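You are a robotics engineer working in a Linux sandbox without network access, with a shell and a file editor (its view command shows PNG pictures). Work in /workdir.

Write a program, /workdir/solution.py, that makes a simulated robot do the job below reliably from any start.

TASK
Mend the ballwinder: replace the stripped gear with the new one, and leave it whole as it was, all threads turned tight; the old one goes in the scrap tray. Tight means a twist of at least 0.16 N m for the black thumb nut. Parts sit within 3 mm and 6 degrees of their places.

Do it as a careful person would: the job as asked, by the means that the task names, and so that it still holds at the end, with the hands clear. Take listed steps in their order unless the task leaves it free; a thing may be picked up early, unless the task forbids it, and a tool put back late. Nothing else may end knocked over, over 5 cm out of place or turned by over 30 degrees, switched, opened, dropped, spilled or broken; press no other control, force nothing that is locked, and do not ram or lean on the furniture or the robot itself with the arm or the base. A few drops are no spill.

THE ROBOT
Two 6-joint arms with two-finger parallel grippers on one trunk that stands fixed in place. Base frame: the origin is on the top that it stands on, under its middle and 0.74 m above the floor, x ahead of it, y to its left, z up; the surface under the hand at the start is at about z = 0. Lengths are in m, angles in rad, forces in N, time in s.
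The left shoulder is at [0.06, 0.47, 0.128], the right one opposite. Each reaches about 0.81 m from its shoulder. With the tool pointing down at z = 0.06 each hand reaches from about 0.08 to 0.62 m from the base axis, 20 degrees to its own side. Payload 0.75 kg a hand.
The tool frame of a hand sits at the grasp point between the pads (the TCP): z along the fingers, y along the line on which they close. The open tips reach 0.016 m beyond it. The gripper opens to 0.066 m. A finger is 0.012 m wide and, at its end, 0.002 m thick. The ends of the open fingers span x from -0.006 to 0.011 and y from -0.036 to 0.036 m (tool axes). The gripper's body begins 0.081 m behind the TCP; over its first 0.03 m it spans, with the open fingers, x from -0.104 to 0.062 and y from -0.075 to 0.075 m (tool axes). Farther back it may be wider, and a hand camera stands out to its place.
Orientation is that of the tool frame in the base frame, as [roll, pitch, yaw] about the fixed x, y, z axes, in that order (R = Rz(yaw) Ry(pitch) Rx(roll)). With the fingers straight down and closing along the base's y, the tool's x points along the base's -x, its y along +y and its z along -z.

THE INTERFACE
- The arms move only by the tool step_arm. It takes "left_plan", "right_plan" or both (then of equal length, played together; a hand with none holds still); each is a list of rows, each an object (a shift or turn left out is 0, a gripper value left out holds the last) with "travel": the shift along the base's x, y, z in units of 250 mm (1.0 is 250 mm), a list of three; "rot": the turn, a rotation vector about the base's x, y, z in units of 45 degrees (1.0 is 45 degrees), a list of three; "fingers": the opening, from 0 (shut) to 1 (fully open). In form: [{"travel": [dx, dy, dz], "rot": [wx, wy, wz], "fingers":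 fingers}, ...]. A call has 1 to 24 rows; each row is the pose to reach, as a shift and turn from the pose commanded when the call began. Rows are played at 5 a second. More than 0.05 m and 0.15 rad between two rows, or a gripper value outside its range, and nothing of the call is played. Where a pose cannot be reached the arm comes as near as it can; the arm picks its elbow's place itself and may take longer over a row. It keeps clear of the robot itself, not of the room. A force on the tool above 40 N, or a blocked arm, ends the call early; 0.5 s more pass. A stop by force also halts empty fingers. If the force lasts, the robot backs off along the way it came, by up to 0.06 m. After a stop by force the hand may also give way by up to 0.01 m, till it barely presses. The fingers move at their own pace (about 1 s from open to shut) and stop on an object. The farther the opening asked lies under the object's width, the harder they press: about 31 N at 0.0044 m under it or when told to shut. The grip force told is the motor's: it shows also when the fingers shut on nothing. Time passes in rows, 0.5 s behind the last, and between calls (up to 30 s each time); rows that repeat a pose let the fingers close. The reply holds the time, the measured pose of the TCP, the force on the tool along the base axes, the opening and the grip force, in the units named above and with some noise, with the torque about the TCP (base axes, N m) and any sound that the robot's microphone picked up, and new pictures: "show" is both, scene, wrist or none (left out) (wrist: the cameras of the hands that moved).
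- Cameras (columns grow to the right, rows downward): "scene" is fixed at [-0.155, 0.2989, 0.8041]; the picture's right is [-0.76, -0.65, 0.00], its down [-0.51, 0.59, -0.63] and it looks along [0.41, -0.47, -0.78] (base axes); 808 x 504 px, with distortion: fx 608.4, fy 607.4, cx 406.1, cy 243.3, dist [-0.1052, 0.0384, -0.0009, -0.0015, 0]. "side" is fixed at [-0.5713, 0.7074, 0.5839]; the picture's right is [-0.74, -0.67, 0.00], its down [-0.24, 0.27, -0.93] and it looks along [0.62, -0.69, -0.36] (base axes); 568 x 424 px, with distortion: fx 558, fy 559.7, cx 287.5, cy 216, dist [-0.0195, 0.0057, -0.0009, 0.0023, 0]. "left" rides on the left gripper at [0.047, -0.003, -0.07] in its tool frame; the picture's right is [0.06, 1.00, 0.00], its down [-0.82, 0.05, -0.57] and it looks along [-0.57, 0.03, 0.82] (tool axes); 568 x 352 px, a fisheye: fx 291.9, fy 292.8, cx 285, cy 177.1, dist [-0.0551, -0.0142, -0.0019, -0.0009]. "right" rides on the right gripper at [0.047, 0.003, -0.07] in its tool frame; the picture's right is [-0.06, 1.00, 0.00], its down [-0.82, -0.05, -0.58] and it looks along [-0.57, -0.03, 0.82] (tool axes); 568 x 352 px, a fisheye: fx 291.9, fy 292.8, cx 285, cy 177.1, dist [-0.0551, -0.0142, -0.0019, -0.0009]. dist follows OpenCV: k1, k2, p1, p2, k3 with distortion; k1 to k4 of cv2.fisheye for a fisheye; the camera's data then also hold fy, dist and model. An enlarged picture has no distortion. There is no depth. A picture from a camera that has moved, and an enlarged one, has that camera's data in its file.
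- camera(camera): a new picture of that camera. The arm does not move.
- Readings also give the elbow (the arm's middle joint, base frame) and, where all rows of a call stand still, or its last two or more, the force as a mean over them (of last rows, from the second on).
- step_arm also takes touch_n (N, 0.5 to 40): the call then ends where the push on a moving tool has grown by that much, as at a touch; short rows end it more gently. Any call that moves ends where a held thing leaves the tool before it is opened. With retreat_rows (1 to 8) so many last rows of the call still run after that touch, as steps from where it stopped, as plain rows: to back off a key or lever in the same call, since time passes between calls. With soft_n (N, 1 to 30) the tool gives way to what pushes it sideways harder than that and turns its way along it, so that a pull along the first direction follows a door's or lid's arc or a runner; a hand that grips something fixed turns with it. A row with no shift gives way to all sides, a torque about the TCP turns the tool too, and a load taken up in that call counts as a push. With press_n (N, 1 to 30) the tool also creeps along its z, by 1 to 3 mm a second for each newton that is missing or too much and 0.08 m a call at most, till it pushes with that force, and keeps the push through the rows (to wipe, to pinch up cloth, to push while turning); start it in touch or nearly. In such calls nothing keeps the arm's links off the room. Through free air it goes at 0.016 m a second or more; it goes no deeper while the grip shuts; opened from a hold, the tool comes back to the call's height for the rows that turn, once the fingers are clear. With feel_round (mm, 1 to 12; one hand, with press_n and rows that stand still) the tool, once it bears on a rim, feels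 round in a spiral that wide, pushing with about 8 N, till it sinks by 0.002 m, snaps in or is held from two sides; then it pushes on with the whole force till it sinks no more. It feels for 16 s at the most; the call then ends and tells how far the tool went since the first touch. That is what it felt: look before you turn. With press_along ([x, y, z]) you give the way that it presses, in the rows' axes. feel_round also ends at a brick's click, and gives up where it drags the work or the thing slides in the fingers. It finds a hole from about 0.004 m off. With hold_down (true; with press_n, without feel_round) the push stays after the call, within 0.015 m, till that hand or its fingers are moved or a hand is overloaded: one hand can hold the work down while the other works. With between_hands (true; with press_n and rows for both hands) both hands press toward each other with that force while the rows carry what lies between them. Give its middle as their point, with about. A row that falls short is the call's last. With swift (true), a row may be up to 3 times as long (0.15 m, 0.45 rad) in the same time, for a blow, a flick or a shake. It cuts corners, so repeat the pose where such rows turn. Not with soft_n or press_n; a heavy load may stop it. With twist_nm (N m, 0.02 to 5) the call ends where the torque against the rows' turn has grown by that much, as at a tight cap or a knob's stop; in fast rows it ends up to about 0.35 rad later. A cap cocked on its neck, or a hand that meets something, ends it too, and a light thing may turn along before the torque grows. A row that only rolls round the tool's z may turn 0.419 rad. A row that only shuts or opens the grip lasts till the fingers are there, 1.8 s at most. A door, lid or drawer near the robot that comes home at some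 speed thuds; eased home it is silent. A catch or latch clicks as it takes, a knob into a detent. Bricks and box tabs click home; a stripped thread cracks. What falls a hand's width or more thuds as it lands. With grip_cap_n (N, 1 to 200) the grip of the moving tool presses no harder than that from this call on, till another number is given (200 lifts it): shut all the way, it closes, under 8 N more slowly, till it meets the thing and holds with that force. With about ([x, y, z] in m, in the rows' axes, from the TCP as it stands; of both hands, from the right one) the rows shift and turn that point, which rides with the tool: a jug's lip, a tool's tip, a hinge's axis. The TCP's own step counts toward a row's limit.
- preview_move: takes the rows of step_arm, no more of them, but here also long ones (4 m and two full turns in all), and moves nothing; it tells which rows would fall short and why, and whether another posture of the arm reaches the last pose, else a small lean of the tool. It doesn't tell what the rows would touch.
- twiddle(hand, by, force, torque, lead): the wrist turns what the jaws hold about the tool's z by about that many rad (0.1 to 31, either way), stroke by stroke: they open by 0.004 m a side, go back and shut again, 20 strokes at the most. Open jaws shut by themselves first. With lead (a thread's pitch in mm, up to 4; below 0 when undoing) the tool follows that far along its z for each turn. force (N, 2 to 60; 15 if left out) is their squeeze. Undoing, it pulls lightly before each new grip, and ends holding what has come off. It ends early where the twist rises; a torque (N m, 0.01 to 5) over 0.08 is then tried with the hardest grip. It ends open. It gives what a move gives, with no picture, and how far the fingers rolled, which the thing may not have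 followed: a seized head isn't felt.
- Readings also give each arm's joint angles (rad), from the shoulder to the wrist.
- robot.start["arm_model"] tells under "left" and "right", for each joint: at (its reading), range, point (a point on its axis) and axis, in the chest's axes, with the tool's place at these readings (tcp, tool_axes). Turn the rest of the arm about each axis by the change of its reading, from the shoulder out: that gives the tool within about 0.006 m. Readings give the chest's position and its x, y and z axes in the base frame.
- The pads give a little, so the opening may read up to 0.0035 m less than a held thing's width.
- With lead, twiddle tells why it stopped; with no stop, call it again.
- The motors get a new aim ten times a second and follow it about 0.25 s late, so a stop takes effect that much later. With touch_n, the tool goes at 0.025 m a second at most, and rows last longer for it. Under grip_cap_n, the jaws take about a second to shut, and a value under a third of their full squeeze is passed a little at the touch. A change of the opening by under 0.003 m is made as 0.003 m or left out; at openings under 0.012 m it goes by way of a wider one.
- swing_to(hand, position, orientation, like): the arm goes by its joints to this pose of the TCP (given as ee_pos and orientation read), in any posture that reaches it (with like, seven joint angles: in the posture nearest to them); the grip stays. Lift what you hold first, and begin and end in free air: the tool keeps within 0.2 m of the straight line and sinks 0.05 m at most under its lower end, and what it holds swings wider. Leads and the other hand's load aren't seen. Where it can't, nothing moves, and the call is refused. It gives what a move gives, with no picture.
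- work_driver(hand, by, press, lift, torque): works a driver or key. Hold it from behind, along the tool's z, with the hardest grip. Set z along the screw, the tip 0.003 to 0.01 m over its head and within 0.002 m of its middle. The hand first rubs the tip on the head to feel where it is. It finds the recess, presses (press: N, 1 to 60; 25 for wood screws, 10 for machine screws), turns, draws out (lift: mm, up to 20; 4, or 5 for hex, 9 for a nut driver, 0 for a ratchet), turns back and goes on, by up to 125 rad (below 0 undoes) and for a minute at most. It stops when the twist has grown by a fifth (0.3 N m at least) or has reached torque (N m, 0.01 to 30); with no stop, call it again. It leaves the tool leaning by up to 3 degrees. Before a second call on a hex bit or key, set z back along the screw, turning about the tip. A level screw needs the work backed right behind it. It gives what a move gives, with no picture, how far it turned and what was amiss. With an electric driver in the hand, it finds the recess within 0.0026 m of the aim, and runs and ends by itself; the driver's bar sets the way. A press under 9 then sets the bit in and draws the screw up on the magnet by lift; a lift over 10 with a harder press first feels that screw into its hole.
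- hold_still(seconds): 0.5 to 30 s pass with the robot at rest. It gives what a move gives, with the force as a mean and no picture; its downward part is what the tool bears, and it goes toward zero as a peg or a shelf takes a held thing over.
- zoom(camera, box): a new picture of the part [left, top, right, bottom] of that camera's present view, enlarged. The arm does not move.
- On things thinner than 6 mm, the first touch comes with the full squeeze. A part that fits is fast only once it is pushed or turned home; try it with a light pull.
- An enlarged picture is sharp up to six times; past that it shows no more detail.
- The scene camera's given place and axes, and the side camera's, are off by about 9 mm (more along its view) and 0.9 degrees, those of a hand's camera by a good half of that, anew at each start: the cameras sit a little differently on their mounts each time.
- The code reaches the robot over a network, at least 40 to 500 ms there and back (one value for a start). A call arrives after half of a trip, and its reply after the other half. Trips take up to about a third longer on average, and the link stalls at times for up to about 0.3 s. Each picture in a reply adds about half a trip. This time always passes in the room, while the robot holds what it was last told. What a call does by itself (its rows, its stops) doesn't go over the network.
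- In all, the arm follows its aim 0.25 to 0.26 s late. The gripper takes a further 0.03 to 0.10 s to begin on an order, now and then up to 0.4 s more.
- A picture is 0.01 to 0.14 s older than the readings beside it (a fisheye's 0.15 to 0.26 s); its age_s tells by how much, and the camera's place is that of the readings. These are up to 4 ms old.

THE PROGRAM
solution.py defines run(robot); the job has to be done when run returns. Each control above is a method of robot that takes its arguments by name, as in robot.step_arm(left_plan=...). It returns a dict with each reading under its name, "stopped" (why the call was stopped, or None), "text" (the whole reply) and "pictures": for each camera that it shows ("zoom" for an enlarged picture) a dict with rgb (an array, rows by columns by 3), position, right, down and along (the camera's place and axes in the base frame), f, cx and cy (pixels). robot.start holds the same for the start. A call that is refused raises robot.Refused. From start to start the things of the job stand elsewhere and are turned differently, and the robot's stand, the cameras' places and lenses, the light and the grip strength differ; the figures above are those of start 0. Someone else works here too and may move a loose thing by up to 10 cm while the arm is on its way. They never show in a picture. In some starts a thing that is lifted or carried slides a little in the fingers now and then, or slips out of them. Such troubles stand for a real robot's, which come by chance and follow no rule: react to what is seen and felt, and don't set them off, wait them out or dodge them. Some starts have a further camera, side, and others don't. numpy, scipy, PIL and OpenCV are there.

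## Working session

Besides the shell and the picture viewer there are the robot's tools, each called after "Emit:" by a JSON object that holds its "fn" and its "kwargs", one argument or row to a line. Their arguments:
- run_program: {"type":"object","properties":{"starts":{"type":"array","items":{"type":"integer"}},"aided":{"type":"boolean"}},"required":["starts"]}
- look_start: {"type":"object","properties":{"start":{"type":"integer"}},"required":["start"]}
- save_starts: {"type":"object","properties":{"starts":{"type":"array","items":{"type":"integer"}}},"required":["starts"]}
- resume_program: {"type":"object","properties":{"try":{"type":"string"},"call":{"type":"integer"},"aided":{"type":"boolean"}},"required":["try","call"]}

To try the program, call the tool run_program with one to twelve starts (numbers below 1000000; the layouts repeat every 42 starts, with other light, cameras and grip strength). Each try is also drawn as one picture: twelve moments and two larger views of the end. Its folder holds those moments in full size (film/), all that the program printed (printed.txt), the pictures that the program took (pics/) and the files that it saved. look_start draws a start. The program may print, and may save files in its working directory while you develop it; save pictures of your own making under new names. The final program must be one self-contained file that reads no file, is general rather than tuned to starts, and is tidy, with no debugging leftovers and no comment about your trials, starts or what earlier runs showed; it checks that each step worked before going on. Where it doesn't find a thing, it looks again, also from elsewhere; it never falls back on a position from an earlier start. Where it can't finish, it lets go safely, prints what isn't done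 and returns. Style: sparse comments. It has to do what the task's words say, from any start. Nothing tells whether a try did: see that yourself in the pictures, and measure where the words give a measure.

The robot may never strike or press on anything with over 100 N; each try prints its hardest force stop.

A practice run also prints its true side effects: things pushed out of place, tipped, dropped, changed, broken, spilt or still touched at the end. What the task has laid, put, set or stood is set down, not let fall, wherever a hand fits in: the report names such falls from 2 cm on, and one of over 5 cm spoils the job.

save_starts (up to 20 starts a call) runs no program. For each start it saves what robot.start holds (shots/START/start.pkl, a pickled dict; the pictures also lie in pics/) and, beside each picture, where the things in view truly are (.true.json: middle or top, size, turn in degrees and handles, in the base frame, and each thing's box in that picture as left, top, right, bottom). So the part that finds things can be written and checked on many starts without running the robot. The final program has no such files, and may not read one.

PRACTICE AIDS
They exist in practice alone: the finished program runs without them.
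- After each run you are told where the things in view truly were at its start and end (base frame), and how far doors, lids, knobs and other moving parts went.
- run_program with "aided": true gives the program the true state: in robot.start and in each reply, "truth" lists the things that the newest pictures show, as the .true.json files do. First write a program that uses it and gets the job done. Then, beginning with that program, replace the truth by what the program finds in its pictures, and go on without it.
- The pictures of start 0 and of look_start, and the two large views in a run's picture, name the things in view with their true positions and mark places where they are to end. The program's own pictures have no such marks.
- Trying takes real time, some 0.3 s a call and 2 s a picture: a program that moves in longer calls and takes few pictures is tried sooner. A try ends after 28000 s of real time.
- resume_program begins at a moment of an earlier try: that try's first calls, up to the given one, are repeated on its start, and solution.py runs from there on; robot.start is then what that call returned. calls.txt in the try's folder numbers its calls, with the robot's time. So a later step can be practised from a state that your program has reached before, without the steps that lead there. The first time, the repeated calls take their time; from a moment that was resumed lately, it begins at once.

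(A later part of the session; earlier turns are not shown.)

```bash
cd /workdir && cat src/e_bench.py
```

```text
from d_hand import *  # BUILD
from devlog import *  # BUILD


# ---------------------------------------------------------------- the bench: what lies where, and ways between

BODY = np.array([(0.06, y, *post) for y in (-0.47, 0.47) for post in ((0.02, 0.105), (0.15, 0.06))]
                + [(0, 0, 0.1, 0.047)] + [(-0.28 * (z - 0.09), 0, z, 0.042) for z in np.arange(0.12, 0.6, 0.03)])


def clearance(T, balls, posts):
    """The least distance between balls that ride on T and upright posts (x, y, top, r)."""
    d = apply(T, balls[:, :3])[:, None] - posts[:, :3]
    aside, above = np.hypot(d[..., 0], d[..., 1]) - posts[:, 3], d[..., 2]
    distance = np.where((aside > 0) & (above > 0), np.hypot(aside, above), np.maximum(aside, above))
    return (distance - balls[:, 3:]).min()


class Bench:
    def __init__(self, robot):
        self.robot, self.belief = robot, Belief()
        self.winder = Winder(self.belief)
        self.hands = [Hand(robot, name, self.belief) for name in ("left", "right")]
        self.parts = make_parts()
        self.base, self.train, self.tray, self.cone, self.crank, *self.nuts, self.bridge, self.old, self.new = self.parts
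        self.cameras = {name: View(picture).stated for name, picture in robot.start["pictures"].items()
                        if name in ("scene", "side")}
        for part in (self.base, self.train, self.cone, self.crank, *self.nuts, self.bridge, self.old):
            part.parent, part.local, part.fast = self.winder, part.home, True
        self.body = Part("robot", "black", robot_shape())
        self.body.place(np.eye(4), None)
        self.base.lost, self.work, self.outward = True, None, 0
        self.setbacks, self.chance = 0, np.random.default_rng(0)
        self.bare, self.leaflet = np.zeros(GRID.shape[:2], bool), np.zeros((0, 4))

    def others(self, *parts):
        return [p for p in self.parts if p.local is not None and not p.lost and p not in parts]

    def fixed_sights(self):
        for name, camera in self.cameras.items():
            yield Sight([View(self.robot.camera(camera=name)["pictures"][name])], camera)

    def align(self, sight, frame, cover):
        """Fit a shift of the frame that carries the camera and one of the winder; the bridge has a little play."""
        marks = [p for p in (self.base, self.bridge, *self.nuts) if p.parent is self.winder and p is not self.work]
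        winder, mount, screens = self.winder.pose, inv(frame) @ sight.camera, sight.hiding(self.others(*marks))
        cover = block_diag(cover, np.diag([0.4 * MM, 0.4 * MM, 0.2 * DEG]) ** 2)

        def layout(x):
            T = inv(moved(frame, x[:6]) @ mount) @ moved(winder, np.r_[x[6:8], 0, 0, 0, x[8]])
            return [(p.shape, T @ (flat(*x[9:11], 0, x[11]) @ p.home if p is self.bridge else p.home)) for p in marks]

        x, cover, score = fit(sight.views, layout, seek(sight.view, layout, cover, screens), cover, screens)
        return x[:9], cover[:9, :9], score

    def look(self, hand):
        """A hand's pictures; where they show the winder, hand and winder are placed anew by them."""
        sight, belief = hand.sight(), self.belief
        sight.shows_winder = False
        if self.work is not self.cone and self.setbacks < 2:
            self.miss(sight, [self.cone])
        in_view = sample(sight.open_pixels(), sight.pixels(apply(self.winder.pose, self.base.dots))).mean()
        if self.base.lost or in_view < 0.12:
            trace(self, "look", hand, sight, "no winder")  # DEV
            return sight
        belief.loosen(self.winder.block, [0.5 * MM, 0.5 * MM, 0.2 * DEG])
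        B = np.r_[hand.error_basis(hand.q), np.eye(len(belief.mean))[self.winder.block]]
        tries = []
        for slid in (0, 12):
            doubt = np.array([MM, MM, 0.3 * DEG]) * slid
            x, cover, score = self.align(sight, hand.pose, B @ belief.cover @ B.T + np.diag(np.pad(doubt, (6, 0)) ** 2))
            tries.append((score - 0.004 * slid, x, cover, doubt))
            if score > 0.62:
                break
        score, x, cover, doubt = max(tries, key=lambda m: m[0])
        if score > 0.4:
            belief.loosen(self.winder.block, doubt)
            belief.learn(B, x, cover)
            sight.camera, sight.shows_winder = hand.pose @ hand.mount, True
        trace(self, "look", hand, sight, fg(x[:6]), f(x[6:] / [MM, MM, DEG]), *["%.2f" % t[0] for t in tries])  # DEV
        return sight

    def locate(self, sight, part, sigma, least=0.42):
        others = self.others(part, self.tray)
        frame = part.parent.pose if part.parent in self.hands else flat(*part.pose[:3, 3], yaw_of(part.pose))
        score, T = sight.match(part, part.pose, sigma, others, frame)
        found = score > least and sight.share(part.tone, part, T, others) > 0.3
        trace(self, "locate", part, T, "%.2f %.2f" % (score, sight.share(part.tone, part, T, others)), found)  # DEV
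        if found:
            part.place(T, part.parent)
        return found

    def guesses(self, sight, part, tilts, near=None, within=0.25):
        """The poses that a loose part may have by this picture, best first: (edge score, contrast, pose)."""
        found, known = [], [self.body, *self.others(part, self.base, self.tray)]
        for tilt in tilts:
            for contrast, T in sight.spot(part, part.rests(tilt), known, near, within)[:3]:
                if contrast > 0.6:
                    frame = pose(apply(T, part.middle))
                    ray = (sight.camera - frame)[:3, 3]
                    perched = self.footprint([self.base], 0.03)[cell_of(frame[:3, 3])]
                    cover = np.diag(sigmas([3, 3, 1], [10, 10, 8] if perched or part is self.crank else [2, 2, 8]) ** 2)
                    cover[:3, :3] += np.outer(ray, ray) * (0.015 * perched / ray[2]) ** 2
                    lift = pose(ray * 0.012 * perched / ray[2])
                    score, fine = sight.match(part, lift @ T, cover, self.others(part, self.tray), lift @ frame)
                    found.append((score, contrast, fine if score > 0.4 else T))
        return sorted(found, key=lambda m: -m[0] - m[1] / 2)

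    def pick_out(self, sight, part):
        """Search a picture for a part that stands on the table."""
        for score, contrast, T in self.guesses(sight, part, part.tilts[:1]):
            trace(self, "spot", part, T, "%.2f %.2f" % (contrast, score))  # DEV
            if contrast > 0.85 and (part is self.tray or contrast > 1.15 or contrast + score > 1.55):
                part.place(T, None)
                return True
        return False

    def hover(self, p, height, hand=None):
        """Bring a hand to look at a point, with the fingers at least this high over it; None if it can't."""
        hand = hand or min(self.hands, key=lambda h: h.reach(pose(p)))
        self.make_room(hand)
        for rise in height + np.array([0, 0.03, 0.06, 0.1]):
            poses = [down(p + (0, 0, rise), hand.bearing(p) + roll) @ pose((rise / 2, 0, 0))
                     for roll in np.arange(-2.5, 2.6, 0.5)]
            index, room = self.roomiest(hand, poses, OPEN)
            if room > 0.01:
                self.travel(hand, poses[index], OPEN)
                return hand

    def lookouts(self, near):
        """Pictures from the fixed cameras, then from hands that go and look, the nearest places first."""
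        for hand in self.hands:
            if hand.pose[2, 3] < 0.23:
                self.rest(hand)
        yield from self.fixed_sights()
        y = self.winder.pose[1, 3]
        places = [np.array([x, np.clip(y + dy, -0.22, 0.22), 0]) for dy in (0, 0.14, -0.14, 0.3, -0.3) for x in (0.08, 0.24)]
        for p in sorted(places, key=lambda p: norm(p - near)):
            if hand := self.hover(p, 0.17):
                yield self.look(hand)

    def inspect(self, part, p):
        """Go and see whether and how the part lies near p, or has dropped on its pins."""
        last, self.work = part.pose, part
        part.lost, part.parked = True, False
        for height, within, least in ((0.125, 0.16, 0.35), (0.06, 0.05, 0.5)):
            hand = self.hover(p, height)
            if not hand:
                break
            sight = self.look(hand)
            found = self.guesses(sight, part, part.tilts, p, within)
            for score, contrast, T in found[:3]:  # DEV
                trace(self, "spot", part, T, "tilt %.0f %.2f %.2f" % (tilt_of(T) / DEG, contrast, score))  # DEV
            score, _, T = found[0] if found else (0, 0, last)
            part.parent, part.local = self.winder, raised(part.home, 3 * MM)
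            sigma = sigmas([0.5, 0.5, 5], [1, 1, 1 if part is self.bridge else 8])
            part.lost = False
            if not self.locate(sight, part, sigma, max(score - 0.05, 0.5)):
                part.lost = score < least
                part.place(last if part.lost else T, None)
            if part.lost:
                break
            p = part.centre
        part.fast &= part.lost or part.parent is self.winder
        self.work = None
        return not part.lost

    def find(self, part):
        near = part.centre * (1, 1, 0)
        if part is self.tray:
            part.lost = not any(self.pick_out(sight, part) for sight in self.lookouts(near))
        elif not self.inspect(part, near):
            for sight in self.lookouts(near):
                found = self.guesses(sight, part, part.tilts, near, 0.4)
                if found and self.inspect(part, apply(found[0][2], part.middle)):
                    break
        if part.lost:
            raise Trouble(f"the {part.name} is nowhere to be seen")

    def miss(self, sight, parts):
        """Mark as lost those of the loose parts in whose place bare wood shows."""
        for part in parts:
            if part in self.others() and not part.parent:
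                part.lost = sight.share("wood", part, part.pose) - sight.share(part.tone, part, part.pose) > 0.68
                d = sight.share("wood", part, part.pose) - sight.share(part.tone, part, part.pose)  # DEV
                trace(self, "wood", part.name, "%.2f" % d, "GONE" * int(part.lost)) if d > 0.1 else 0  # DEV

    def find_winder(self):
        riders = [p for p in (self.cone, self.crank, *self.nuts, self.train) if p.parent is self.winder][:4]
        for sight in self.lookouts(self.winder.pose[:3, 3]):
            found = [(contrast + np.mean([sight.share(p.tone, p, W @ p.home) for p in riders]), W)
                     for contrast, T in sight.spot(self.base, spins(36)[:18], [])[:8]
                     for W in (T @ turn for turn in spins(2)) if W[0, 1] * self.outward >= 0]
            score, W = max(found, key=lambda m: m[0], default=(0, None))
            trace(self, "winder", *["%.2f" % m[0] for m in sorted(found, key=lambda m: -m[0])[::4]])  # DEV
            if score > 0.95:
                break
        else:
            raise Trouble("the ballwinder is nowhere to be seen")
        self.base.lost = False
        self.belief.loosen(self.winder.block, [10 * MM, 10 * MM, 2 * DEG], 0)
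        self.belief.mean[self.winder.block] = *W[:2, 3], yaw_of(W)
        cover = np.diag(np.r_[sigmas(0.1, 0.01), 6 * MM, 6 * MM, 4 * DEG] ** 2)
        self.belief.mean[self.winder.block] += self.align(sight, sight.camera, cover)[0][6:]

    def survey(self):
        for hand in self.hands:
            hand.go(self.resting(hand, aside=False), opening=OPEN)
        for hand in self.hands:
            for views in (hand.sight().views, [View(self.robot.start["pictures"][hand.name])]):
                mount = find_mount(views, hand.opening, hand.stated_mount)
                if mount is not None:
                    hand.mount = mount
                    break
            else:
                raise Trouble(f"the {hand.name} camera doesn't show its fingers")
        self.find_winder()
        fixed, sights = list(self.fixed_sights()), [self.look(hand) for hand in self.hands]
        for hand in self.hands:
            end = min((nut.pose for nut in self.nuts), key=hand.reach)
            self.hover(end[:3, 3], 0.14, hand)
            sights.append(self.look_at_winder(hand))
            self.rest(hand)
        for name, sight in zip(self.cameras, fixed):
            x, _, score = self.align(sight, sight.camera, np.diag(np.r_[sigmas(9, 0.9), [1e-4] * 3] ** 2))
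            trace(self, "camera", name, fg(x[:6]), "%.2f" % score)  # DEV
            if score > 0.4:
                sight.camera = self.cameras[name] = moved(sight.camera, x[:6])
        self.map_table(sights + fixed[:1])
        for part in (self.tray, self.new):
            if not any(self.pick_out(sight, part) for sight in chain(sights, fixed, self.lookouts(self.cone.centre))):
                raise Trouble(f"the {part.name} is nowhere to be seen")

    def look_at_winder(self, hand):
        """Look, from higher up if need be, till the winder is recognised."""
        start = hand.pose
        for rise in (0, 0.03, 0.07, 0.12):
            if rise:
                hand.go(raised(start, rise))
                self.belief.loosen(self.winder.block, [rise / 8, rise / 8, rise])
            sight = self.look(hand)
            if sight.shows_winder:
                return sight
        self.base.lost = True
        raise Trouble("the ballwinder can't be made out")

    def footprint(self, parts, margin):
        mask = np.zeros(GRID.shape[:2], np.uint8)
        for part in parts:
            cells = np.transpose(cell_of(apply(part.pose, part.corners))[::-1])
            cv2.fillConvexPoly(mask, cv2.convexHull(np.int32(cells)), 1)
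        return grown(mask, round(margin / CELL)) > 0

    def map_table(self, sights):
        """Where bare wood shows, and posts for the leaflet, which leans away from the winder."""
        wood = np.max([sight.plan("wood") for sight in sights], 0) > 0.5
        self.bare = cv2.medianBlur(np.uint8(wood), 5) > 0
        elsewhere = ~self.bare & ~self.footprint([self.base], 0.02) & (np.linalg.norm(GRID, axis=-1) > 0.08)
        print_ = np.max([sight.plan("green") for sight in sights], 0) > 0.7
        sheet = GRID[::4, ::4][(elsewhere & (grown(np.uint8(print_ & elsewhere), 15) > 0))[::4, ::4]]
        if len(sheet):
            away = sheet - self.winder.pose[:3, 3]
            foot = min(away, key=norm)
            sheet[:, 2] = np.clip(2 * (away @ foot / norm(foot) - norm(foot)), 0, 0.25) + 0.02
            self.leaflet = np.pad(sheet, ((0, 0), (0, 1)), constant_values=0.008)

    def free_place(self, hand, part, rests, *grips):
        """Where on bare table the held part can lie in one of these ways, with room for the hand now and in the grips."""
        free = self.bare & ~self.footprint(self.others(part), CELL) & (np.linalg.norm(GRID, axis=-1) > 0.075)
        room = cv2.distanceTransform(np.uint8(free), cv2.DIST_L2, 5) * CELL
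        margin = {self.cone: 0.05, self.bridge: 0.025}.get(part, 0.035)
        home = apply(self.winder.pose, part.home[:3, 3] * (1, 1, 0))
        cells = GRID[::2, ::2].reshape(-1, 3)
        reach = np.linalg.norm(cells[:, :2] - hand.shoulder[:2], axis=1)
        cells = cells[(cells[:, 0] > -0.01) & (cells[:, 0] < home[0] + 0.12) & (reach > 0.19) & (reach < 0.5)]
        merit = np.array([np.minimum(room[cell_of(cells[:, None] + apply(T, part.dots))].min(1), margin) for T in rests])
        merit -= 0.04 * np.linalg.norm(cells - home, axis=1)
        balls, posts = hand.balls(part.width + 0.02)[:HAND], self.posts(hand)
        best, most = None, -np.inf
        for _ in range(600):
            i, j = np.unravel_index(merit.argmax(), merit.shape)
            if merit[i, j] <= max(most, 0):
                break
            T = pose(cells[j]) @ rests[i]
            tools = [T @ grip for grip in (inv(part.local), *grips)]
            total = merit[i, j] - max(3 * max(0.015 - clearance(U, balls, posts), 0) + hand.strain(U) for U in tools)
            if total > most and all(hand.reaches([U]) for U in tools):
                best, most = T, total
            merit[i, np.linalg.norm(cells - cells[j], axis=1) < 0.03] = 0
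        if most < -0.02:
            raise Trouble(f"there is no room to put the {part.name} down")
        trace(self, "place", part.name, f(best[:2, 3] / MM), "%.0f %.0f" % (yaw_of(best) / DEG, most / MM))  # DEV
        return best

    def posts(self, hand, *but):
        dots = [np.pad(apply(p.pose, p.dots), ((0, 0), (0, 1))) for p in self.others(hand.held, *but)]
        other, = (h for h in self.hands if h is not hand)
        balls = other.balls(other.opening)
        tops = apply(other.pose, balls[:, :3]) + balls[:, 3:] * (0, 0, 1)
        return np.vstack([BODY, self.leaflet, np.c_[tops, balls[:, 3]], *dots])

    def roomiest(self, hand, poses, opening, *but):
        """The index of the pose within reach that has most room, less the wrist's strain, and that figure.

        After setbacks chance has a say, so that the same poor choice isn't made again.
        """
        balls, posts = hand.balls(opening)[:HAND], self.posts(hand, *but)
        rooms = np.array([min(clearance(T, balls, posts), 0.025) - hand.strain(T) for T in poses])
        order = np.argsort(self.chance.normal(-rooms, max(self.setbacks - 1, 0) * 2 * MM))
        return next(((i, rooms[i]) for i in order if hand.reaches([poses[i]])), (0, -1))

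    def route(self, hand, goal, opening):
        """Poses of a low way from above the hand to above the goal that keeps clear of things."""
        start = hand.pose
        turn = hand.roll(goal) - hand.roll(start) + wrap(hand.bearing(goal[:3, 3]) - hand.bearing(start[:3, 3]))
        way = gap(start, moved(goal, np.r_[0, 0, 0, 0, 0, -turn]))
        balls, posts = hand.balls(opening), np.r_[self.posts(hand), [(0, 0, 0.012, 1)]]
        if not hand.held and self.cone.local is not None and not self.cone.parent:
            posts = np.r_[posts, [(*self.cone.centre[:2], 0.09, 0.13)]]  # someone may move it meanwhile
        first, last = (max(clearance(T, balls, posts), 4 * MM) for T in (start, goal))
        length = norm(way[:2]) + 0.05 * abs(turn)
        ways = []
        for level in min(way[2], 0) + np.array([0, 0.02, 0.04, 0.06, 0.09, 0.12, 0.16, 0.2]):
            for bow in (0, 0.04, -0.04, 0.09):
                for begin, end in ((0, 1), (0, 0.4), (0.6, 1)):
                    heights = max(level, 0), max(level, way[2])
                    cost = heights[0] + heights[1] / 2 + abs(bow) / 2 + 0.01 * (begin - end)
                    ways.append((cost, heights, bow, begin, end))
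        best, least = None, np.inf
        for cost, heights, bow, begin, end in sorted(ways):
            count = int(max((norm(way[:2]) + 2 * abs(bow)) / 0.015, abs(turn) / (end - begin) / 0.2)) + 3
            poses, lack = [], 0
            for s in np.linspace(0, 1, count):
                T = moved(start, np.r_[s * way[:2], np.interp(s, (0, 1), heights), s * way[3:]])
                poses.append(moved(T, np.r_[bow * np.sin(np.pi * s), 0, 0, 0, 0, turn * ramp(s, begin, end)]))
                wanted = min(0.018, first + s * length / 3, last + (1 - s) * length / 3)
                lack = max(lack, wanted - clearance(poses[-1], balls, posts))
                if cost + 20 * lack >= least:
                    break
            else:
                cost += 20 * lack + 0.5 * (not hand.reaches(poses[:0:-3]))
                if cost < least:
                    best, least = poses, cost
                    worst = lack  # DEV
        trace(self, "route", hand.name, f(goal[:3, 3] / MM), "roll %.1f lack %.0f z" % (hand.roll(goal), worst / MM), f([best[0][2, 3] / MM, best[-1][2, 3] / MM]))  # DEV
        return best

    def travel(self, hand, goal, opening=None):
        corners = [hand.pose, *self.route(hand, goal, opening or hand.opening), goal]
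        legs = [gap(a, b) for a, b in zip(corners, corners[1:])]
        rows = np.cumsum([0] + [max(norm(d[:2]) / 0.03, abs(d[2]) / 0.02, norm(d[3:]) / 0.135, 1e-6) for d in legs])
        marks = np.interp(np.linspace(0, rows[-1], int(rows[-1]) + 2), rows, np.arange(len(rows)))[:-1]
        poses = [moved(corners[int(m)], legs[int(m)] * (m % 1)) for m in marks]
        for i in range(0, len(poses) - 1, 20):
            leg = poses[i + 1:i + 21]
            if not hand.play([gap(poses[i], T) for T in leg], opening) or norm(gap(hand.pose, leg[-1])[:3]) > 0.04:
                raise Trouble(f"the {hand.name} arm was stopped on its way")
        hand.go(goal, opening=opening)

    def resting(self, hand, aside=True):
        side = np.sign(hand.shoulder[1])
        p = (0.21, 0.38 * side, 0.26) if aside else (0.14, 0.29 * side, 0.25)
        return down(p, hand.bearing(p) - 0.19 * side, -0.3)

    def rest(self, hand):
        if norm(gap(hand.pose, self.resting(hand))[:3]) > 0.03:
            self.travel(hand, self.resting(hand))

    def make_room(self, hand=None):
        for other in self.hands:
            if other is not hand:
                self.rest(other)
```

```bash
cd /workdir && sed -n 1,290p src/f_job.py
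```

```text
from e_bench import *  # BUILD


# ---------------------------------------------------------------- taking, carrying and setting down

SLANT = 43 * DEG
SEARCH = np.array([(0, 0), (0, 0), (-1, 0), (1, 0), (0, 0.9), (0, -0.9), (-1.9, 0), (1.9, 0),
                   (-1, 1.4), (1, -1.4), (-1, -1.4), (1, 1.4)]) * MM


def tool_at(p, yaw):
    return down(p, yaw) @ pose((-PAD, 0, -TIP))


def handle_grip(part, T, lean, turn=0.0):
    """Tool pose for a part that has fallen over, leaning in from the side of its top."""
    return down(apply(T, part.handle), np.arctan2(T[1, 2], T[0, 2]) + turn, -lean) @ pose((-PAD, 0, 5 * MM - TIP))


class Handler(Bench):
    def leeway(self, part):
        yaw = 4 if part is self.bridge else 7
        if part.parent is None:
            return sigmas([7, 7, 2], [*[0.5 if part.parked and part is not self.crank else 3] * 2, yaw])
        if part.parent is not self.winder:
            return sigmas([3, 0.5, 3], [1.2, 5, yaw])
        if part in (self.cone, self.crank):
            return sigmas(1, [1.5, 1.5, yaw])
        return sigmas([0.4, 0.4, 1], [0.7, 0.7, 0.4 if part is self.bridge else yaw])

    def height(self, part):
        """How far the part is above its seat."""
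        return part.pose[2, 3] - part.home[2, 3]

    def grips(self, part, headings):
        """Sets of tool poses by which the part can be taken as it lies, the better set first."""
        T, tilt = part.pose, tilt_of(part.pose)
        if tilt > FALLEN:
            turns = np.arange(0, 360, 15 if tilt > 160 * DEG else 180) * DEG
            return [[handle_grip(part, T, SLANT, turn) for turn in (turns if len(turns) > 2 else [0])],
                    [handle_grip(part, T, 0, turn) for turn in turns]]
        frame = T @ pose((0, 0, part.tips))
        if tilt < 7 * DEG:
            frame = flat(*frame[:3, 3], yaw_of(T))
        tools = [frame @ tool_at((0, 0, 0), h * DEG) for h in headings or part.headings or range(0, 360, 15)]
        return [[U for U in tools if abs(U[2, 1]) < 0.15] or tools, tools]

    def reach_for(self, hand, part, headings=None):
        """Bring the open fingers round a part."""
        self.work, opening = part, min(part.width + 20 * MM, OPEN)
        for tools in self.grips(part, headings):
            index, room = self.roomiest(hand, tools, opening, part)
            if room > 0:
                break
        tool, grip = tools[index], inv(part.pose) @ tools[index]
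        at = lambda height: raised(moved(tool, gap(tool, part.pose @ grip) * (1, 1, 1, 0, 0, 1)), height)
        over = min(part.top - tool[2, 3] + TIP, 24 * MM) + 8 * MM
        if not self.cone.parent and part is not self.cone and tool[2, 3] + over < 0.09:
            if norm(self.cone.centre - part.centre) < 0.2:
                self.travel(hand, at(0.12 - tool[2, 3]), opening)
                self.sight_work(hand, part)
        self.travel(hand, at(over + 0.025), opening)
        for height, across, tries in ((over, 2, 2), (0, 1.5, 2), (0, 0.8, 5)):
            self.sight_work(hand, part)
            hand.settle(at(height), across * MM, 2 * across * MM, 1.2 * across * DEG, tries)
        trace(self, "hand", hand, "round")  # DEV
        if norm(gap(hand.pose, at(0))[:3]) > 6 * MM:
            raise Trouble(f"the fingers can't get round the {part.name}")

    def sight_work(self, hand, part):
        sight = self.look_at_winder(hand) if part.parent else self.look(hand)
        part.lost = not (self.track(sight, part) or part.fast)
        for thing in (part, self.cone):
            if thing.lost:
                raise Trouble(f"the {thing.name} isn't where it was")

    def track(self, sight, part):
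        return any(self.locate(sight, part, wider * self.leeway(part), least) for wider, least in ((1, 0.42), (3, 0.52)))

    def grip(self, hand, part, force=200):
        hand.shut(force)
        trace(self, "hand", hand, "shut")  # DEV
        if abs(hand.opening - part.width) > 5 * MM:
            part.lost = True
            raise Trouble(f"the fingers missed the {part.name}")

    def take(self, hand, part):
        point = part.handle if tilt_of(part.pose) > FALLEN else (0, 0, part.tips)
        part.place(part.pose, hand)
        part.local[1, 3] -= apply(part.local, point)[1]
        hand.held, part.parked = part, False

    def draw_up(self, hand, part, most=16, steer=0.5):
        """Lift the gripped part off its pins or the table, pulling with most newtons at the most."""
        start, was = hand.pose, (part.pose, part.parent)
        way = part.entry - self.height(part) + 4 * MM if part.parent else 0
        self.take(hand, part)
        for _ in range(25):
            miss = gap(hand.pose, start)
            trace(self, "hand", hand, "up")  # DEV
            if -miss[2] >= way:
                break
            if hand.force[2] < -most:
                hand.held = None
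                part.place(*was)
                hand.ease()
                raise Trouble(f"the {part.name} won't come off")
            hand.go(moved(hand.pose, np.r_[steer * miss[:2], 3.5 * MM, steer / 2 * miss[3:]]))
        hand.go(raised(hand.pose, 0.012 if way else 0.02), 0.05)
        part.fast = False

    def pick_up(self, part):
        hand = self.hand_for(part)
        self.make_room(hand)
        across = [(yaw_of(self.winder.pose) - yaw_of(part.pose)) / DEG + turn for turn in (0, 180)]
        self.reach_for(hand, part, across if part.parent and part in (self.old, self.new) else None)
        self.grip(hand, part)
        self.draw_up(hand, part)

    def hand_for(self, part):
        goal = self.tray.pose if part is self.old else self.winder.pose @ part.home
        return min(self.hands, key=lambda hand: np.hypot(hand.reach(part.pose), hand.reach(goal)))

    def carry(self, part, places, over):
        """Bring the held part above the roomiest of the places(), and give that one in the same form."""
        hand = part.parent
        index, _ = self.roomiest(hand, [T @ inv(part.local) for T in places()], part.width + 12 * MM)
        self.travel(hand, raised(places()[index] @ inv(part.local), over))
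        return lambda: places()[index]

    def lower(self, part, place, floor, gate=0):
        """Sink in steps, keeping over the place, till the part rests on something or reaches the floor given.

        Just above the gate it waits till it is well in line.
        """
        hand, heights, waits = part.parent, [], 0
        for _ in range(45):
            miss = gap(part.pose, place())
            height = -miss[2]
            trace(self, "  sink", fg(-miss), f(hand.force))  # DEV
            waiting = 0 < gate and 1.2 * MM < height - gate < 4.5 * MM and norm(miss[:2]) > 0.55 * MM and waits < 6
            waits += waiting
            heights += [] if waiting else [height]
            if height < floor or hand.force[2] > TOUCH or (len(heights) > 5 and heights[-6] - height < 1.5 * MM):
                break
            step = 0 if waiting else np.clip(min(abs(height - gate), height) / 2, 1.5 * MM, 3 * MM)
            hand.go(moved(part.pose, np.r_[np.clip(0.6 * miss[:2], -MM, MM), -step, 0.3 * miss[3:]]) @ inv(part.local))

    def release(self, hand, part, parent):
        part.place(part.pose, parent)
        hand.held = None
        hand.ease()
        hand.open(part.width + 12 * MM)
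        part.lost = not (self.track(self.look(hand), part) or part.fast)
        hand.go(raised(hand.pose, part.top - hand.pose[2, 3] + TIP + 0.015), 0.06)
        self.work = None

    def parking(self, part):
        """The places for a held part, as a function; one that had fallen over is stood up as far as the grip allows."""
        hand, up = part.parent, part.local[:3, 2]
        if part is self.old and not self.tray.lost and up[2] < -0.45:
            return lambda: [flat(*self.tray.pose[:2, 3], 4 * MM) @ turn for turn in spins(24)]
        if part is self.crank and up[2] < -0.45:  # it stays upright with its arm lying on an end of the base
            taken = self.footprint([p for p in self.others(part) if not p.parent], 0.03)
            ends = [flat(151 * MM * end, 33 * MM * side, 0, -end * np.pi / 2) for end in (-1, 1) for side in (-1, 1)]
            ends = [T for T in ends if not taken[cell_of((self.winder.pose @ T)[:3, 3])]
                    and hand.reach(self.winder.pose @ T) < hand.reach(self.winder.pose)]
            if ends:
                return lambda: [self.winder.pose @ T for T in ends]
        if up[2] < -0.45:
            rest, grips = np.eye(4), []
        elif part in (self.cone, self.crank) and hand.pose[2, 2] < -0.9:
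            rest, grips = part.pose, [inv(part.pose) @ handle_grip(part, part.pose, SLANT)]
        else:
            rest, grips = down((0, 0, 0), 0, 50 * DEG) @ part.local, []
        T = self.free_place(hand, part, [turn @ part.lying(rest) for turn in spins(24)], *grips)
        return lambda: [T]

    def put_down(self, part):
        hand = part.parent
        self.track(self.look(hand), part)
        place = self.carry(part, self.parking(part), 0.04)
        sight, into_tray = self.look(hand), self.in_tray(place())
        self.track(sight, part)
        if into_tray:
            self.track(sight, self.tray)
            trace(self, "tray share %.2f" % sight.share("blue", self.tray, self.tray.pose, [part]))  # DEV
            self.tray.lost = sight.share("blue", self.tray, self.tray.pose, [part]) < 0.55
            if self.tray.lost:
                raise Trouble("the tray isn't where it was")
        hand.settle(raised(place() @ inv(part.local), 0.016), 2 * MM, 3 * MM, 2 * DEG, 3)
        self.lower(part, place, -7 * MM)
        if gap(place(), part.pose)[2] > 10 * MM:
            self.bare &= ~self.footprint([part], 0.01)
            self.tray.lost |= into_tray
            raise Trouble(f"something is in the way under the {part.name}")
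        part.parked = tilt_of(place()) < DEG and hand.pose[2, 2] < -0.9
        self.release(hand, part, None)
        part.lost |= not part.parked

    def in_tray(self, T):
        return not self.tray.lost and (abs(apply(inv(self.tray.pose) @ T, self.old.middle)) < (0.05, 0.035, 0.025)).all()

    def astray(self, part):
        """Whether a loose part has fallen over, lies on something or is in the hands' way."""
        if part.parent or part.parked or part is self.tray or (part is self.old and self.in_tray(part.pose)):
            return False
        crowded = self.footprint(self.others(part), 0.055 if part is self.cone else 0)[cell_of(part.centre)]
        return crowded or tilt_of(part.pose) > (30 if part is self.crank else 8) * DEG

    def take_stock(self):
        """Find what has gone from its place, and set it down in good order."""
        if self.base.lost:
            self.find_winder()
        self.miss(next(self.fixed_sights()), self.parts)
        for part in self.parts:
            if part.lost and part.local is not None:
                self.find(part)
        for part in self.others():
            for _ in range(3):
                if not self.astray(part):
                    break
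                self.pick_up(part)
                self.put_down(part)
                if part.lost:
                    self.find(part)
            part.parked = tilt_of(part.pose) < FALLEN

    def back_off(self):
        for hand in sorted(self.hands, key=lambda h: bool(h.held)):
            if hand.held:
                hand.ease()
                self.put_down(hand.held)
            elif hand.pose[2, 3] < 0.18:
                hand.ease()
                hand.open(hand.opening + 12 * MM)
                hand.go(raised(hand.pose, 0.04), 0.06)
            self.rest(hand)
        self.work = None

    def let_go(self):
        """Leave the work safe: set down what is held, where it is if need be, and draw back."""
        try:
            self.back_off()
        except (Trouble, self.robot.Refused):
            for hand in self.hands:
                if hand.held:
                    hand.held = None
                    hand.go(raised(hand.pose, TIP - hand.pose[2, 3]), touch_n=TOUCH)
                hand.open(hand.opening + 12 * MM)
                hand.go(raised(hand.pose, max(0.2 - hand.pose[2, 3], 0)))

    def attempt(self, step):
        for self.setbacks in range(8):
            try:
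                if self.setbacks:
                    self.back_off()
                return step()
            except (Trouble, self.robot.Refused) as error:
                print(f"Setback: {error}.")
                trace(self, "SETBACK", error)  # DEV
        raise Trouble("too many setbacks")


# ---------------------------------------------------------------- the job

THREAD = 6 * MM
TIGHT = 0.3
ELBOW_ROOM = 0.115  # from the trunk to a nut, for the hand to turn it freely


class Job(Handler):
    def steps(self):
        first, second = self.nuts
        return [("survey the table", self.begin),
                ("take off the cone", lambda: self.remove(self.cone, self.pull_cone)),
                ("take off the nut by the cone", lambda: self.remove(second, self.unscrew)),
                ("take off the crank", lambda: self.remove(self.crank, self.pull_crank)),
                ("take off the nut by the crank", lambda: self.remove(first, self.unscrew)),
                ("take off the bridge", lambda: self.remove(self.bridge, self.pick_up)),
                ("scrap the stripped gear", self.scrap),
                ("fit the new gear", lambda: self.refit(self.new, self.let_seat)),
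                ("fit the bridge", lambda: self.refit(self.bridge, self.let_seat)),
                ("tighten the nut by the crank", lambda: self.refit(first, self.screw_down)),
                ("tighten the nut by the cone", lambda: self.refit(second, self.screw_down)),
                ("fit the crank", lambda: self.refit(self.crank, self.press_home)),
                ("fit the cone", lambda: self.refit(self.cone, self.press_home)),
                ("move the hands clear", self.finish)]

    def begin(self):
```

```bash
cd /workdir && sed -n 290,540p src/f_job.py; cat dev/stub.py dev/drive.py src/devlog.py
```

```text
    def begin(self):
        self.survey()
        self.near, self.far = sorted(self.hands, key=lambda h: h.reach(self.nuts[0].pose) - h.reach(self.nuts[1].pose))
        self.outward = np.sign(self.winder.pose[0, 1])

    def finish(self):
        self.make_room()
        self.scrap()
        self.make_room()

    def remove(self, part, loosen):
        self.take_stock()
        if part.parent:
            (loosen if part.fast else self.pick_up)(part)
            self.put_down(part)

    def scrap(self):
        self.take_stock()
        if not self.in_tray(self.old.pose):
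            self.pick_up(self.old)
            self.put_down(self.old)
        if self.old.lost or not self.in_tray(self.old.pose):
            raise Trouble("the stripped gear isn't seen in the tray")

    def refit(self, part, fasten):
        self.take_stock()
        if not (part.fast or self.seated(part, THREAD + 2.5 * MM if part in self.nuts else 3 * MM)):
            if tilt_of(part.pose) > FALLEN:
                raise Trouble(f"the {part.name} has fallen over")
            self.pick_up(part)
            self.track(self.look(part.parent), part)
        fasten(part.parent if part.parent in self.hands else self.hand_for(part), part)
        if not self.seated(part, 3 * MM):
            raise Trouble(f"the {part.name} isn't seen on its seat")
        part.fast = True

    def seated(self, part, height):
        if part.parent is not self.winder or part.lost:
            return False
        turn = wrap(yaw_of(part.local), 2 * np.pi / len(part.headings)) if part.headings else 0
        return self.height(part) < height and max(tilt_of(part.pose), abs(turn)) < 5 * DEG

    def set_tips_on(self, hand, spot):
        """Bring the shut fingertips down on spot()."""
        self.make_room(hand)
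        self.travel(hand, raised(spot(), 0.03), 0.03)
        self.look_at_winder(hand)
        hand.shut()
        hand.settle(raised(spot(), 0.008), 1.5 * MM, 3 * MM, 2 * DEG, 4)
        hand.go(raised(spot(), -1 * MM), 0.02)

    def pull_against(self, hand, part, headings, holder, spot, facing, lean):
        """Pull a part off its shaft while the other hand holds the winder down."""
        tips = pose(np.array(spot) * MM, (0, lean * DEG, 0)) @ tool_at((0, 0, 0), facing * self.outward * DEG)
        self.set_tips_on(holder, lambda: self.winder.pose @ tips)
        self.reach_for(hand, part, headings)
        self.grip(hand, part)
        holder.press(22)
        trace(self, "hand", holder, "push")  # DEV
        self.draw_up(hand, part, 35, 0)
        holder.ease()
        holder.go(raised(holder.pose, 0.025), 0.06)
        self.rest(holder)

    def pull_cone(self, cone):
        heading = 45 * self.outward - yaw_of(cone.local) / DEG
        self.pull_against(self.far, cone, [heading], self.near, (-47, 0, 70), 150, -28)

    def pull_crank(self, crank):
        self.pull_against(self.near, crank, None, self.far, (66, 0, 45), 30, 28)

    def roll_range(self, hand, nut, now=0.0):
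        """The widest range of the wrist's roll that is free at the nut's stud, holding the roll now if it can."""
        p = apply(self.winder.pose @ nut.home, (0, 0, nut.tips))
        rolls, balls = np.arange(-2.8, 2.81, 0.1), hand.balls(0.034)[:HAND]
        posts = np.r_[BODY, self.leaflet + (0, 0, 0, 0.015)]
        room = [min(clearance(tool_at(p, hand.bearing(p) + roll), balls, posts), 5 * MM) for roll in rolls]
        return max((min(room[i:j + 1]) / MM + b - a - 0.01 * abs(a + b) - 3 * abs(now - np.clip(now, a, b)), a, b)
                   for i, a in enumerate(rolls) for j, b in enumerate(rolls) if i + 13 < j < i + 44)[1:]

    def reach_for_nut(self, hand, nut):
        """Bring the fingers round a nut on its stud, setting it there first if they hold it."""
        p = apply(self.winder.pose, nut.home[:3, 3])
        yaw = hand.bearing(p) + np.clip(0, *self.roll_range(hand, nut))
        if hand.held:
            self.thread_on(nut, nut.entry, 0, 2.3, yaw - heading(self.winder.pose @ inv(nut.local)))
            hand.ease()
            nut.place(raised(self.winder.pose @ nut.home, THREAD), self.winder)
            hand.open(nut.width + 11 * MM)
        else:
            self.make_room(hand)
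            self.reach_for(hand, nut, [(yaw - yaw_of(nut.pose)) / DEG])
        hand.relax()
        self.anchor = pose(nut.centre * max(ELBOW_ROOM / norm(nut.centre[:2]), 1))

    def wind_back(self, hand, nut, way, short=0):
        """Open round the nut, roll the wrist back and centre the fingers again; gives the turn then free that way."""
        free = lambda: np.array(self.roll_range(hand, nut, hand.roll(hand.pose)))[::way] - hand.roll(hand.pose)
        turn = free()[0] + way * short
        hand.spin(np.linspace(0, turn, int(abs(turn) / 0.44) + 2), nut.width + 11 * MM)
        self.locate(self.look_at_winder(hand), nut, sigmas([0.2, 0.2, 1.5], 0.3))
        nut.local = raised(nut.home, max(self.height(nut), 0))
        reply = hand.reply
        hand.settle(tool_at(apply(nut.pose, (0, 0, nut.tips)), heading(hand.pose)), 1.1 * MM, 2 * MM, 1 * DEG, 4)
        if hand.reply is not reply:
            hand.relax()
        trace(self, "hand", hand, "wound h=%.1f" % (self.height(nut) / MM))  # DEV
        return free()[1]

    def stroke(self, hand, nut, turn, force, **options):
        """Turn the nut once, easing the winder back where it has crept.

        A loose nut follows a hand that drifts up, and is set back before it is let go.
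        """
        self.grip(hand, nut, force)
        start, back = hand.pose, gap(nut.pose, self.anchor)[:2]
        free = hand.spin(np.linspace(0, turn, 11)[1:], shift=back * 3 * MM / max(norm(back), 6 * MM), **options)
        trace(self, "drift", f(gap(start, hand.pose)[:3] / MM), "crept", f(-back / MM))  # DEV
        if gap(start, hand.pose)[2] > 2.5 * MM:
            hand.settle(tool_at((*nut.pose[:2, 3], start[2, 3] - TIP), heading(hand.pose)), 3 * MM, 2 * MM, 3 * DEG, 4)
        rise = gap(start, hand.pose)[2]
        if rise > 4.5 * MM and self.height(nut) > THREAD - 1.5 * MM:
            nut.local = raised(nut.local, rise)
            self.draw_up(hand, nut, 10)
            raise Trouble(f"the {nut.name} came off its stud")
        return free

    def unscrew(self, nut):
        """Undo the nut by its thread's length and till it is seen to rise no more, and lift it off."""
        hand = self.hand_for(nut)
        self.reach_for_nut(hand, nut)
        self.stroke(hand, nut, min(self.wind_back(hand, nut, 1), 1), 200)
        undone, marks = max(self.height(nut) - 1.5 * MM, 0), []
        while undone < 2.5 * THREAD and len(marks) < 60:
            turn, height = self.wind_back(hand, nut, 1), self.height(nut)
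            marks.append((undone, height))
            rose = height - np.interp(undone - 0.68 * MM, *np.transpose(marks), left=-MM) > 0.34 * MM
            if undone > THREAD and height > THREAD - 0.8 * MM and not rose:
                self.grip(hand, nut)
                return self.draw_up(hand, nut, 12)
            self.stroke(hand, nut, turn, 15 if rose else 200)
            undone += turn * LEAD
        raise Trouble(f"the {nut.name} won't come off")

    def pin_offset(self, sight, part, radius):
        """How far the tip of the part's pin is off its drawn place."""
        tip = Part("pin", "pale", Shape(0.4).ring(0, radius).solid(disc(-1, 0, radius)))
        drawn = raised(self.winder.pose @ part.home, part.entry)
        score, T = sight.match(tip, drawn, sigmas([0.8, 0.8, 0.05], 0.01), [part])
        trace(self, "pin", f(apply(inv(drawn), T[:3, 3]) / MM), "%.2f" % score)  # DEV
        return gap(drawn, T)[:2] * (score > 0.55)

    def thread_on(self, part, gate, depth, pin=None, yaw=None):
        """Lower the held part over its pins, trying a little aside where it lands on them."""
        hand, turns = part.parent, spins(1 if part.headings else 24) if yaw is None else [flat(0, 0, 0, yaw)]
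        seat = self.carry(part, lambda: [self.winder.pose @ part.home @ turn for turn in turns],
                          part.entry + (0.045 if pin else 0.022))
        middle = self.pin_offset(self.look_at_winder(hand), part, pin) if pin else 0
        for offset in (SEARCH + (part.lead, 0)) @ flat(0, 0, 0, -heading(hand.pose))[:2, :2]:
            aim = lambda: flat(*middle + offset) @ seat()
            for height, across in ((part.entry + 12 * MM, 1.5), (gate + 8 * MM, 0.8)):
                self.track(self.look_at_winder(hand), part)
                hand.settle(raised(aim(), height) @ inv(part.local), across * MM, 2.5 * MM, across * 0.6 * DEG, 4)
            self.lower(part, aim, depth, gate)
            self.track(self.look(hand), part)
            trace(self, "LANDED", fg(gap(seat(), part.pose)))  # DEV
            if self.height(part) < gate - 3 * MM and (part is not self.bridge or abs(part.pose[2, 0]) < 1.2 * DEG):
                return seat
            hand.ease()
            hand.go(raised(hand.pose, 0.016), 0.03)
        raise Trouble(f"the {part.name} won't go on")

    def let_seat(self, hand, part):
        if hand.held:
            gate = 18 * MM if part is self.bridge else part.entry
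            self.lower(part, self.thread_on(part, gate, gate - 5 * MM), -3 * MM)
            self.track(self.look(hand), part)
            self.release(hand, part, self.winder)

    def screw_down(self, hand, nut):
        self.reach_for_nut(hand, nut)
        nut.fast, free, proofs, driven = True, True, 0, 0
        while driven < 2.5 * THREAD:
            turn = self.wind_back(hand, nut, -1, 0.8 * proofs)
            driven += max(-turn, 1) * LEAD
            if free and self.height(nut) + turn * LEAD > 1.2 * MM:
                free = self.stroke(hand, nut, turn, 12, twist_nm=0.2)
            else:
                proofs = proofs + 1 if self.twist_tight(hand, nut, hand.roll(hand.pose) + turn) else 0
            if proofs == 2:
                self.release(hand, nut, self.winder)
                if self.seated(nut, 3 * MM):
                    return
                self.unscrew(nut)
                break
        raise Trouble(f"the {nut.name} won't screw down tight")

    def twist_tight(self, hand, nut, low):
        """Turn slowly with the full grip; true once the nut resists with the twist wanted."""
        self.grip(hand, nut)
        free = True
        for _ in range(14):
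            left = hand.roll(hand.pose) - low
            if left < 0.05:
                break
            turn = min(left, 2.2 if free else 0.06)
            free &= hand.spin(np.linspace(0, -turn, int(turn / 0.1) + 2)[1:], **({"twist_nm": 0.2} if free else {}))
            trace(self, "hand", hand, "twist")  # DEV
            if hand.torque[2] > TIGHT:
                hand.spin([0.02])
                return True
        return False

    def press_home(self, hand, part):
        """Press till the part snaps in: by the grip, or failing that with the fingertips on top of it."""
        hand.snapped = False
        if hand.held:
            self.thread_on(part, part.entry, -3 * MM, 3.5 if part is self.crank else None)
            hand.press(28, till_snap=True)
            trace(self, "hand", hand, "SNAP %s h=%.1f" % (hand.snapped, self.height(part) / MM))  # DEV
            part.fast = hand.snapped
            hand.ease()
            self.track(self.look(hand), part)
            self.release(hand, part, self.winder)
        if not (hand.snapped or part.lost):
            crown = (0, 0, part.corners[np.hypot(*part.corners[:, :2].T) < 0.015, 2].max())
            tools = [tool_at(crown, yaw * DEG) for yaw in range(0, 360, 15)]
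            self.make_room(hand)
            index, _ = self.roomiest(hand, [raised(part.pose @ T, 0.015) for T in tools], 0.03)
            self.set_tips_on(hand, lambda: flat(*part.pose[:3, 3], yaw_of(part.pose)) @ tools[index])
            hand.press(36, till_snap=True)
            trace(self, "hand", hand, "TIPS SNAP %s" % hand.snapped)  # DEV
            hand.ease()
            hand.go(raised(hand.pose, 0.03), 0.06)
            hand.open(0.04)
            self.track(self.look_at_winder(hand), part)
            part.fast |= hand.snapped


def run(robot):
    job = Job(robot)
    steps = job.steps()
    for done, (_, step) in enumerate(steps):
        try:
            job.attempt(step)
        except Trouble:
            print("Not done: " + "; ".join(name for name, _ in steps[done:]) + ".")
            return job.let_go()
    print("The ballwinder is mended and the stripped gear is in the scrap tray.")
import sys; sys.path.insert(0,'/workdir/dev')
from drive import *
def run(robot): drive(robot)
import sys; sys.path.insert(0,'/workdir/src')
import traceback,glob,shutil,os
from f_job import *
STATE=('parent','local','lost','fast','parked')
def drive(robot,resume=None,stop=None,first=None,extra=None):
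    t0=time.time();name='';i=-1
    if resume:
        path,=glob.glob('/workdir/runs/%s/state_%s_*.pkl'%resume);job=pickle.load(open(path,'rb'));k=resume[1];job.robot.r=robot;job.robot.Refused=robot.Refused;job.robot.start=robot.start;job.work=None
        for p,q in zip(job.parts,make_parts()): p.__dict__.update({a:b for a,b in q.__dict__.items() if a not in STATE})
    else: job=Job(Tap(robot));k=0
    try:
        if first: first(job)
        for i,(name,step) in enumerate(job.steps()):
            if i<k: continue
            if i>k: pickle.dump(job,open('state_%d_%d.pkl'%(i,job.robot.n),'wb'))
            if i==stop: break
            trace(job,'=====',i,name,'t=%.0f real=%.0f'%(job.robot.t,time.time()-t0));job.attempt(step)
        else: print('ALL DONE')
        if extra: extra(job)
    except Exception as e:
        trace(job,'FAILED',traceback.format_exc()[-900:]);print('FAILED in',i,name,repr(e)[:200])
    print('real %.0f'%(time.time()-t0))
import numpy as np, pickle, time
from a_geom import *
f=lambda v:'['+' '.join('%.1f'%x for x in np.ravel(v))+']'
fg=lambda d:f(np.array(d)/([MM]*3+[DEG]*3))
NAMES={'base':'ballwinder base','tray':'scrap tray','cone':'winding cone','crank':'ballwinder crank','bridge':'bridge plate','nut by the crank':'black thumb nut','nut by the cone':'black thumb nut'}
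MID={'cone':(0,0,.045),'crank':(0,-.0207,.024),'bridge':(0,0,.003),'tray':(0,0,.0125),'nut by the crank':(0,0,.0073),'nut by the cone':(0,0,.0073)}
T0=time.time()
def truerel(b,part,T):
    tr=b.robot.truth;B=tr.get('ballwinder base');c=tr.get(NAMES.get(part.name,part.name))
    if not B or not c: return ''
    B=B[0];mine=apply(inv(b.winder.pose)@T,MID.get(part.name,(0,0,.01)));Wt=inv(flat(*B['centre'][:2],0,B['yaw']*DEG))
    t=min(c,key=lambda t:norm(apply(Wt,t['centre'])-mine))
    return 'true-est %s tilt %s'%(f((apply(Wt,t['centre'])-mine)/MM).replace('.0',''),t['tilt'])
def trace(b,tag,*a):
    if tag=='look':
        h,s,*a=a;a=[h.name[0]]+a
        with open('looks.pkl','ab') as o: pickle.dump(dict(n=b.robot.n,hand=h.name,camera=s.camera,mount=h.mount,opening=h.opening,W=b.winder.pose,q=h.q,reading=h.reading,parts={p.name:p.pose for p in b.others()},fitted=[p.name for p in b.parts if p.parent is b.winder],V=[(cv2.imencode('.jpg',v.rgb.astype(np.uint8),[1,93])[1],v.f,v.centre,v.dist) for v in s.views]),o)
    if tag in('locate','spot'):
        p,T,*a=a;a=[p.name,fg(gap(p.pose,T)) if p.local is not None else f(T[:3,3]/MM),*a,truerel(b,p,T)]
        with open('looks.pkl','ab') as o: pickle.dump(dict(n=b.robot.n,part=p.name,pose=T),o)
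    if tag=='hand':
        h,*a=a;a=[*a,h.name[0],'tip',f(apply(inv(b.winder.pose)@h.pose,(.0025,0,.016))*1e3),'ax',f(h.pose[:2,2]/DEG),'roll %.1f'%h.roll(h.pose),'F',f(h.force),'Tz %.2f op %.1f'%(h.torque[2],h.opening*1e3)]
    with open('trace.txt','a') as o: print(b.robot.n,tag,*a,file=o)
class Tap:
    def __init__(s,robot,n=0): s.r=robot;s.n=n;s.start=robot.start;s.Refused=robot.Refused;s.truth={};s.t=0
    def __getstate__(s): return dict(n=s.n,truth=s.truth,t=s.t)
    def __getattr__(s,k):
        if k.startswith('__') or k=='r': raise AttributeError(k)
        def call(**a):
            s.n+=1;r=getattr(s.r,k)(**a);new={};s.t=r.get('t',s.t)
            for t in r.get('truth') or []:
                if 'centre' in t: new.setdefault(t['name'],[]).append(t)
            s.truth.update(new)
            ex=[l for l in r['text'].split('\n') if l and not l.startswith(('left_','right_','chest','t:','taken','left joints','right joints','stops so far')) and 'times; it' not in l]
            if ex and k!='preview_move':
                with open('trace.txt','a') as o: print(s.n,'!!',k,' / '.join(ex)[:230].replace('; the commanded pose is now the measured one',''),file=o)
            return r
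        return call
```

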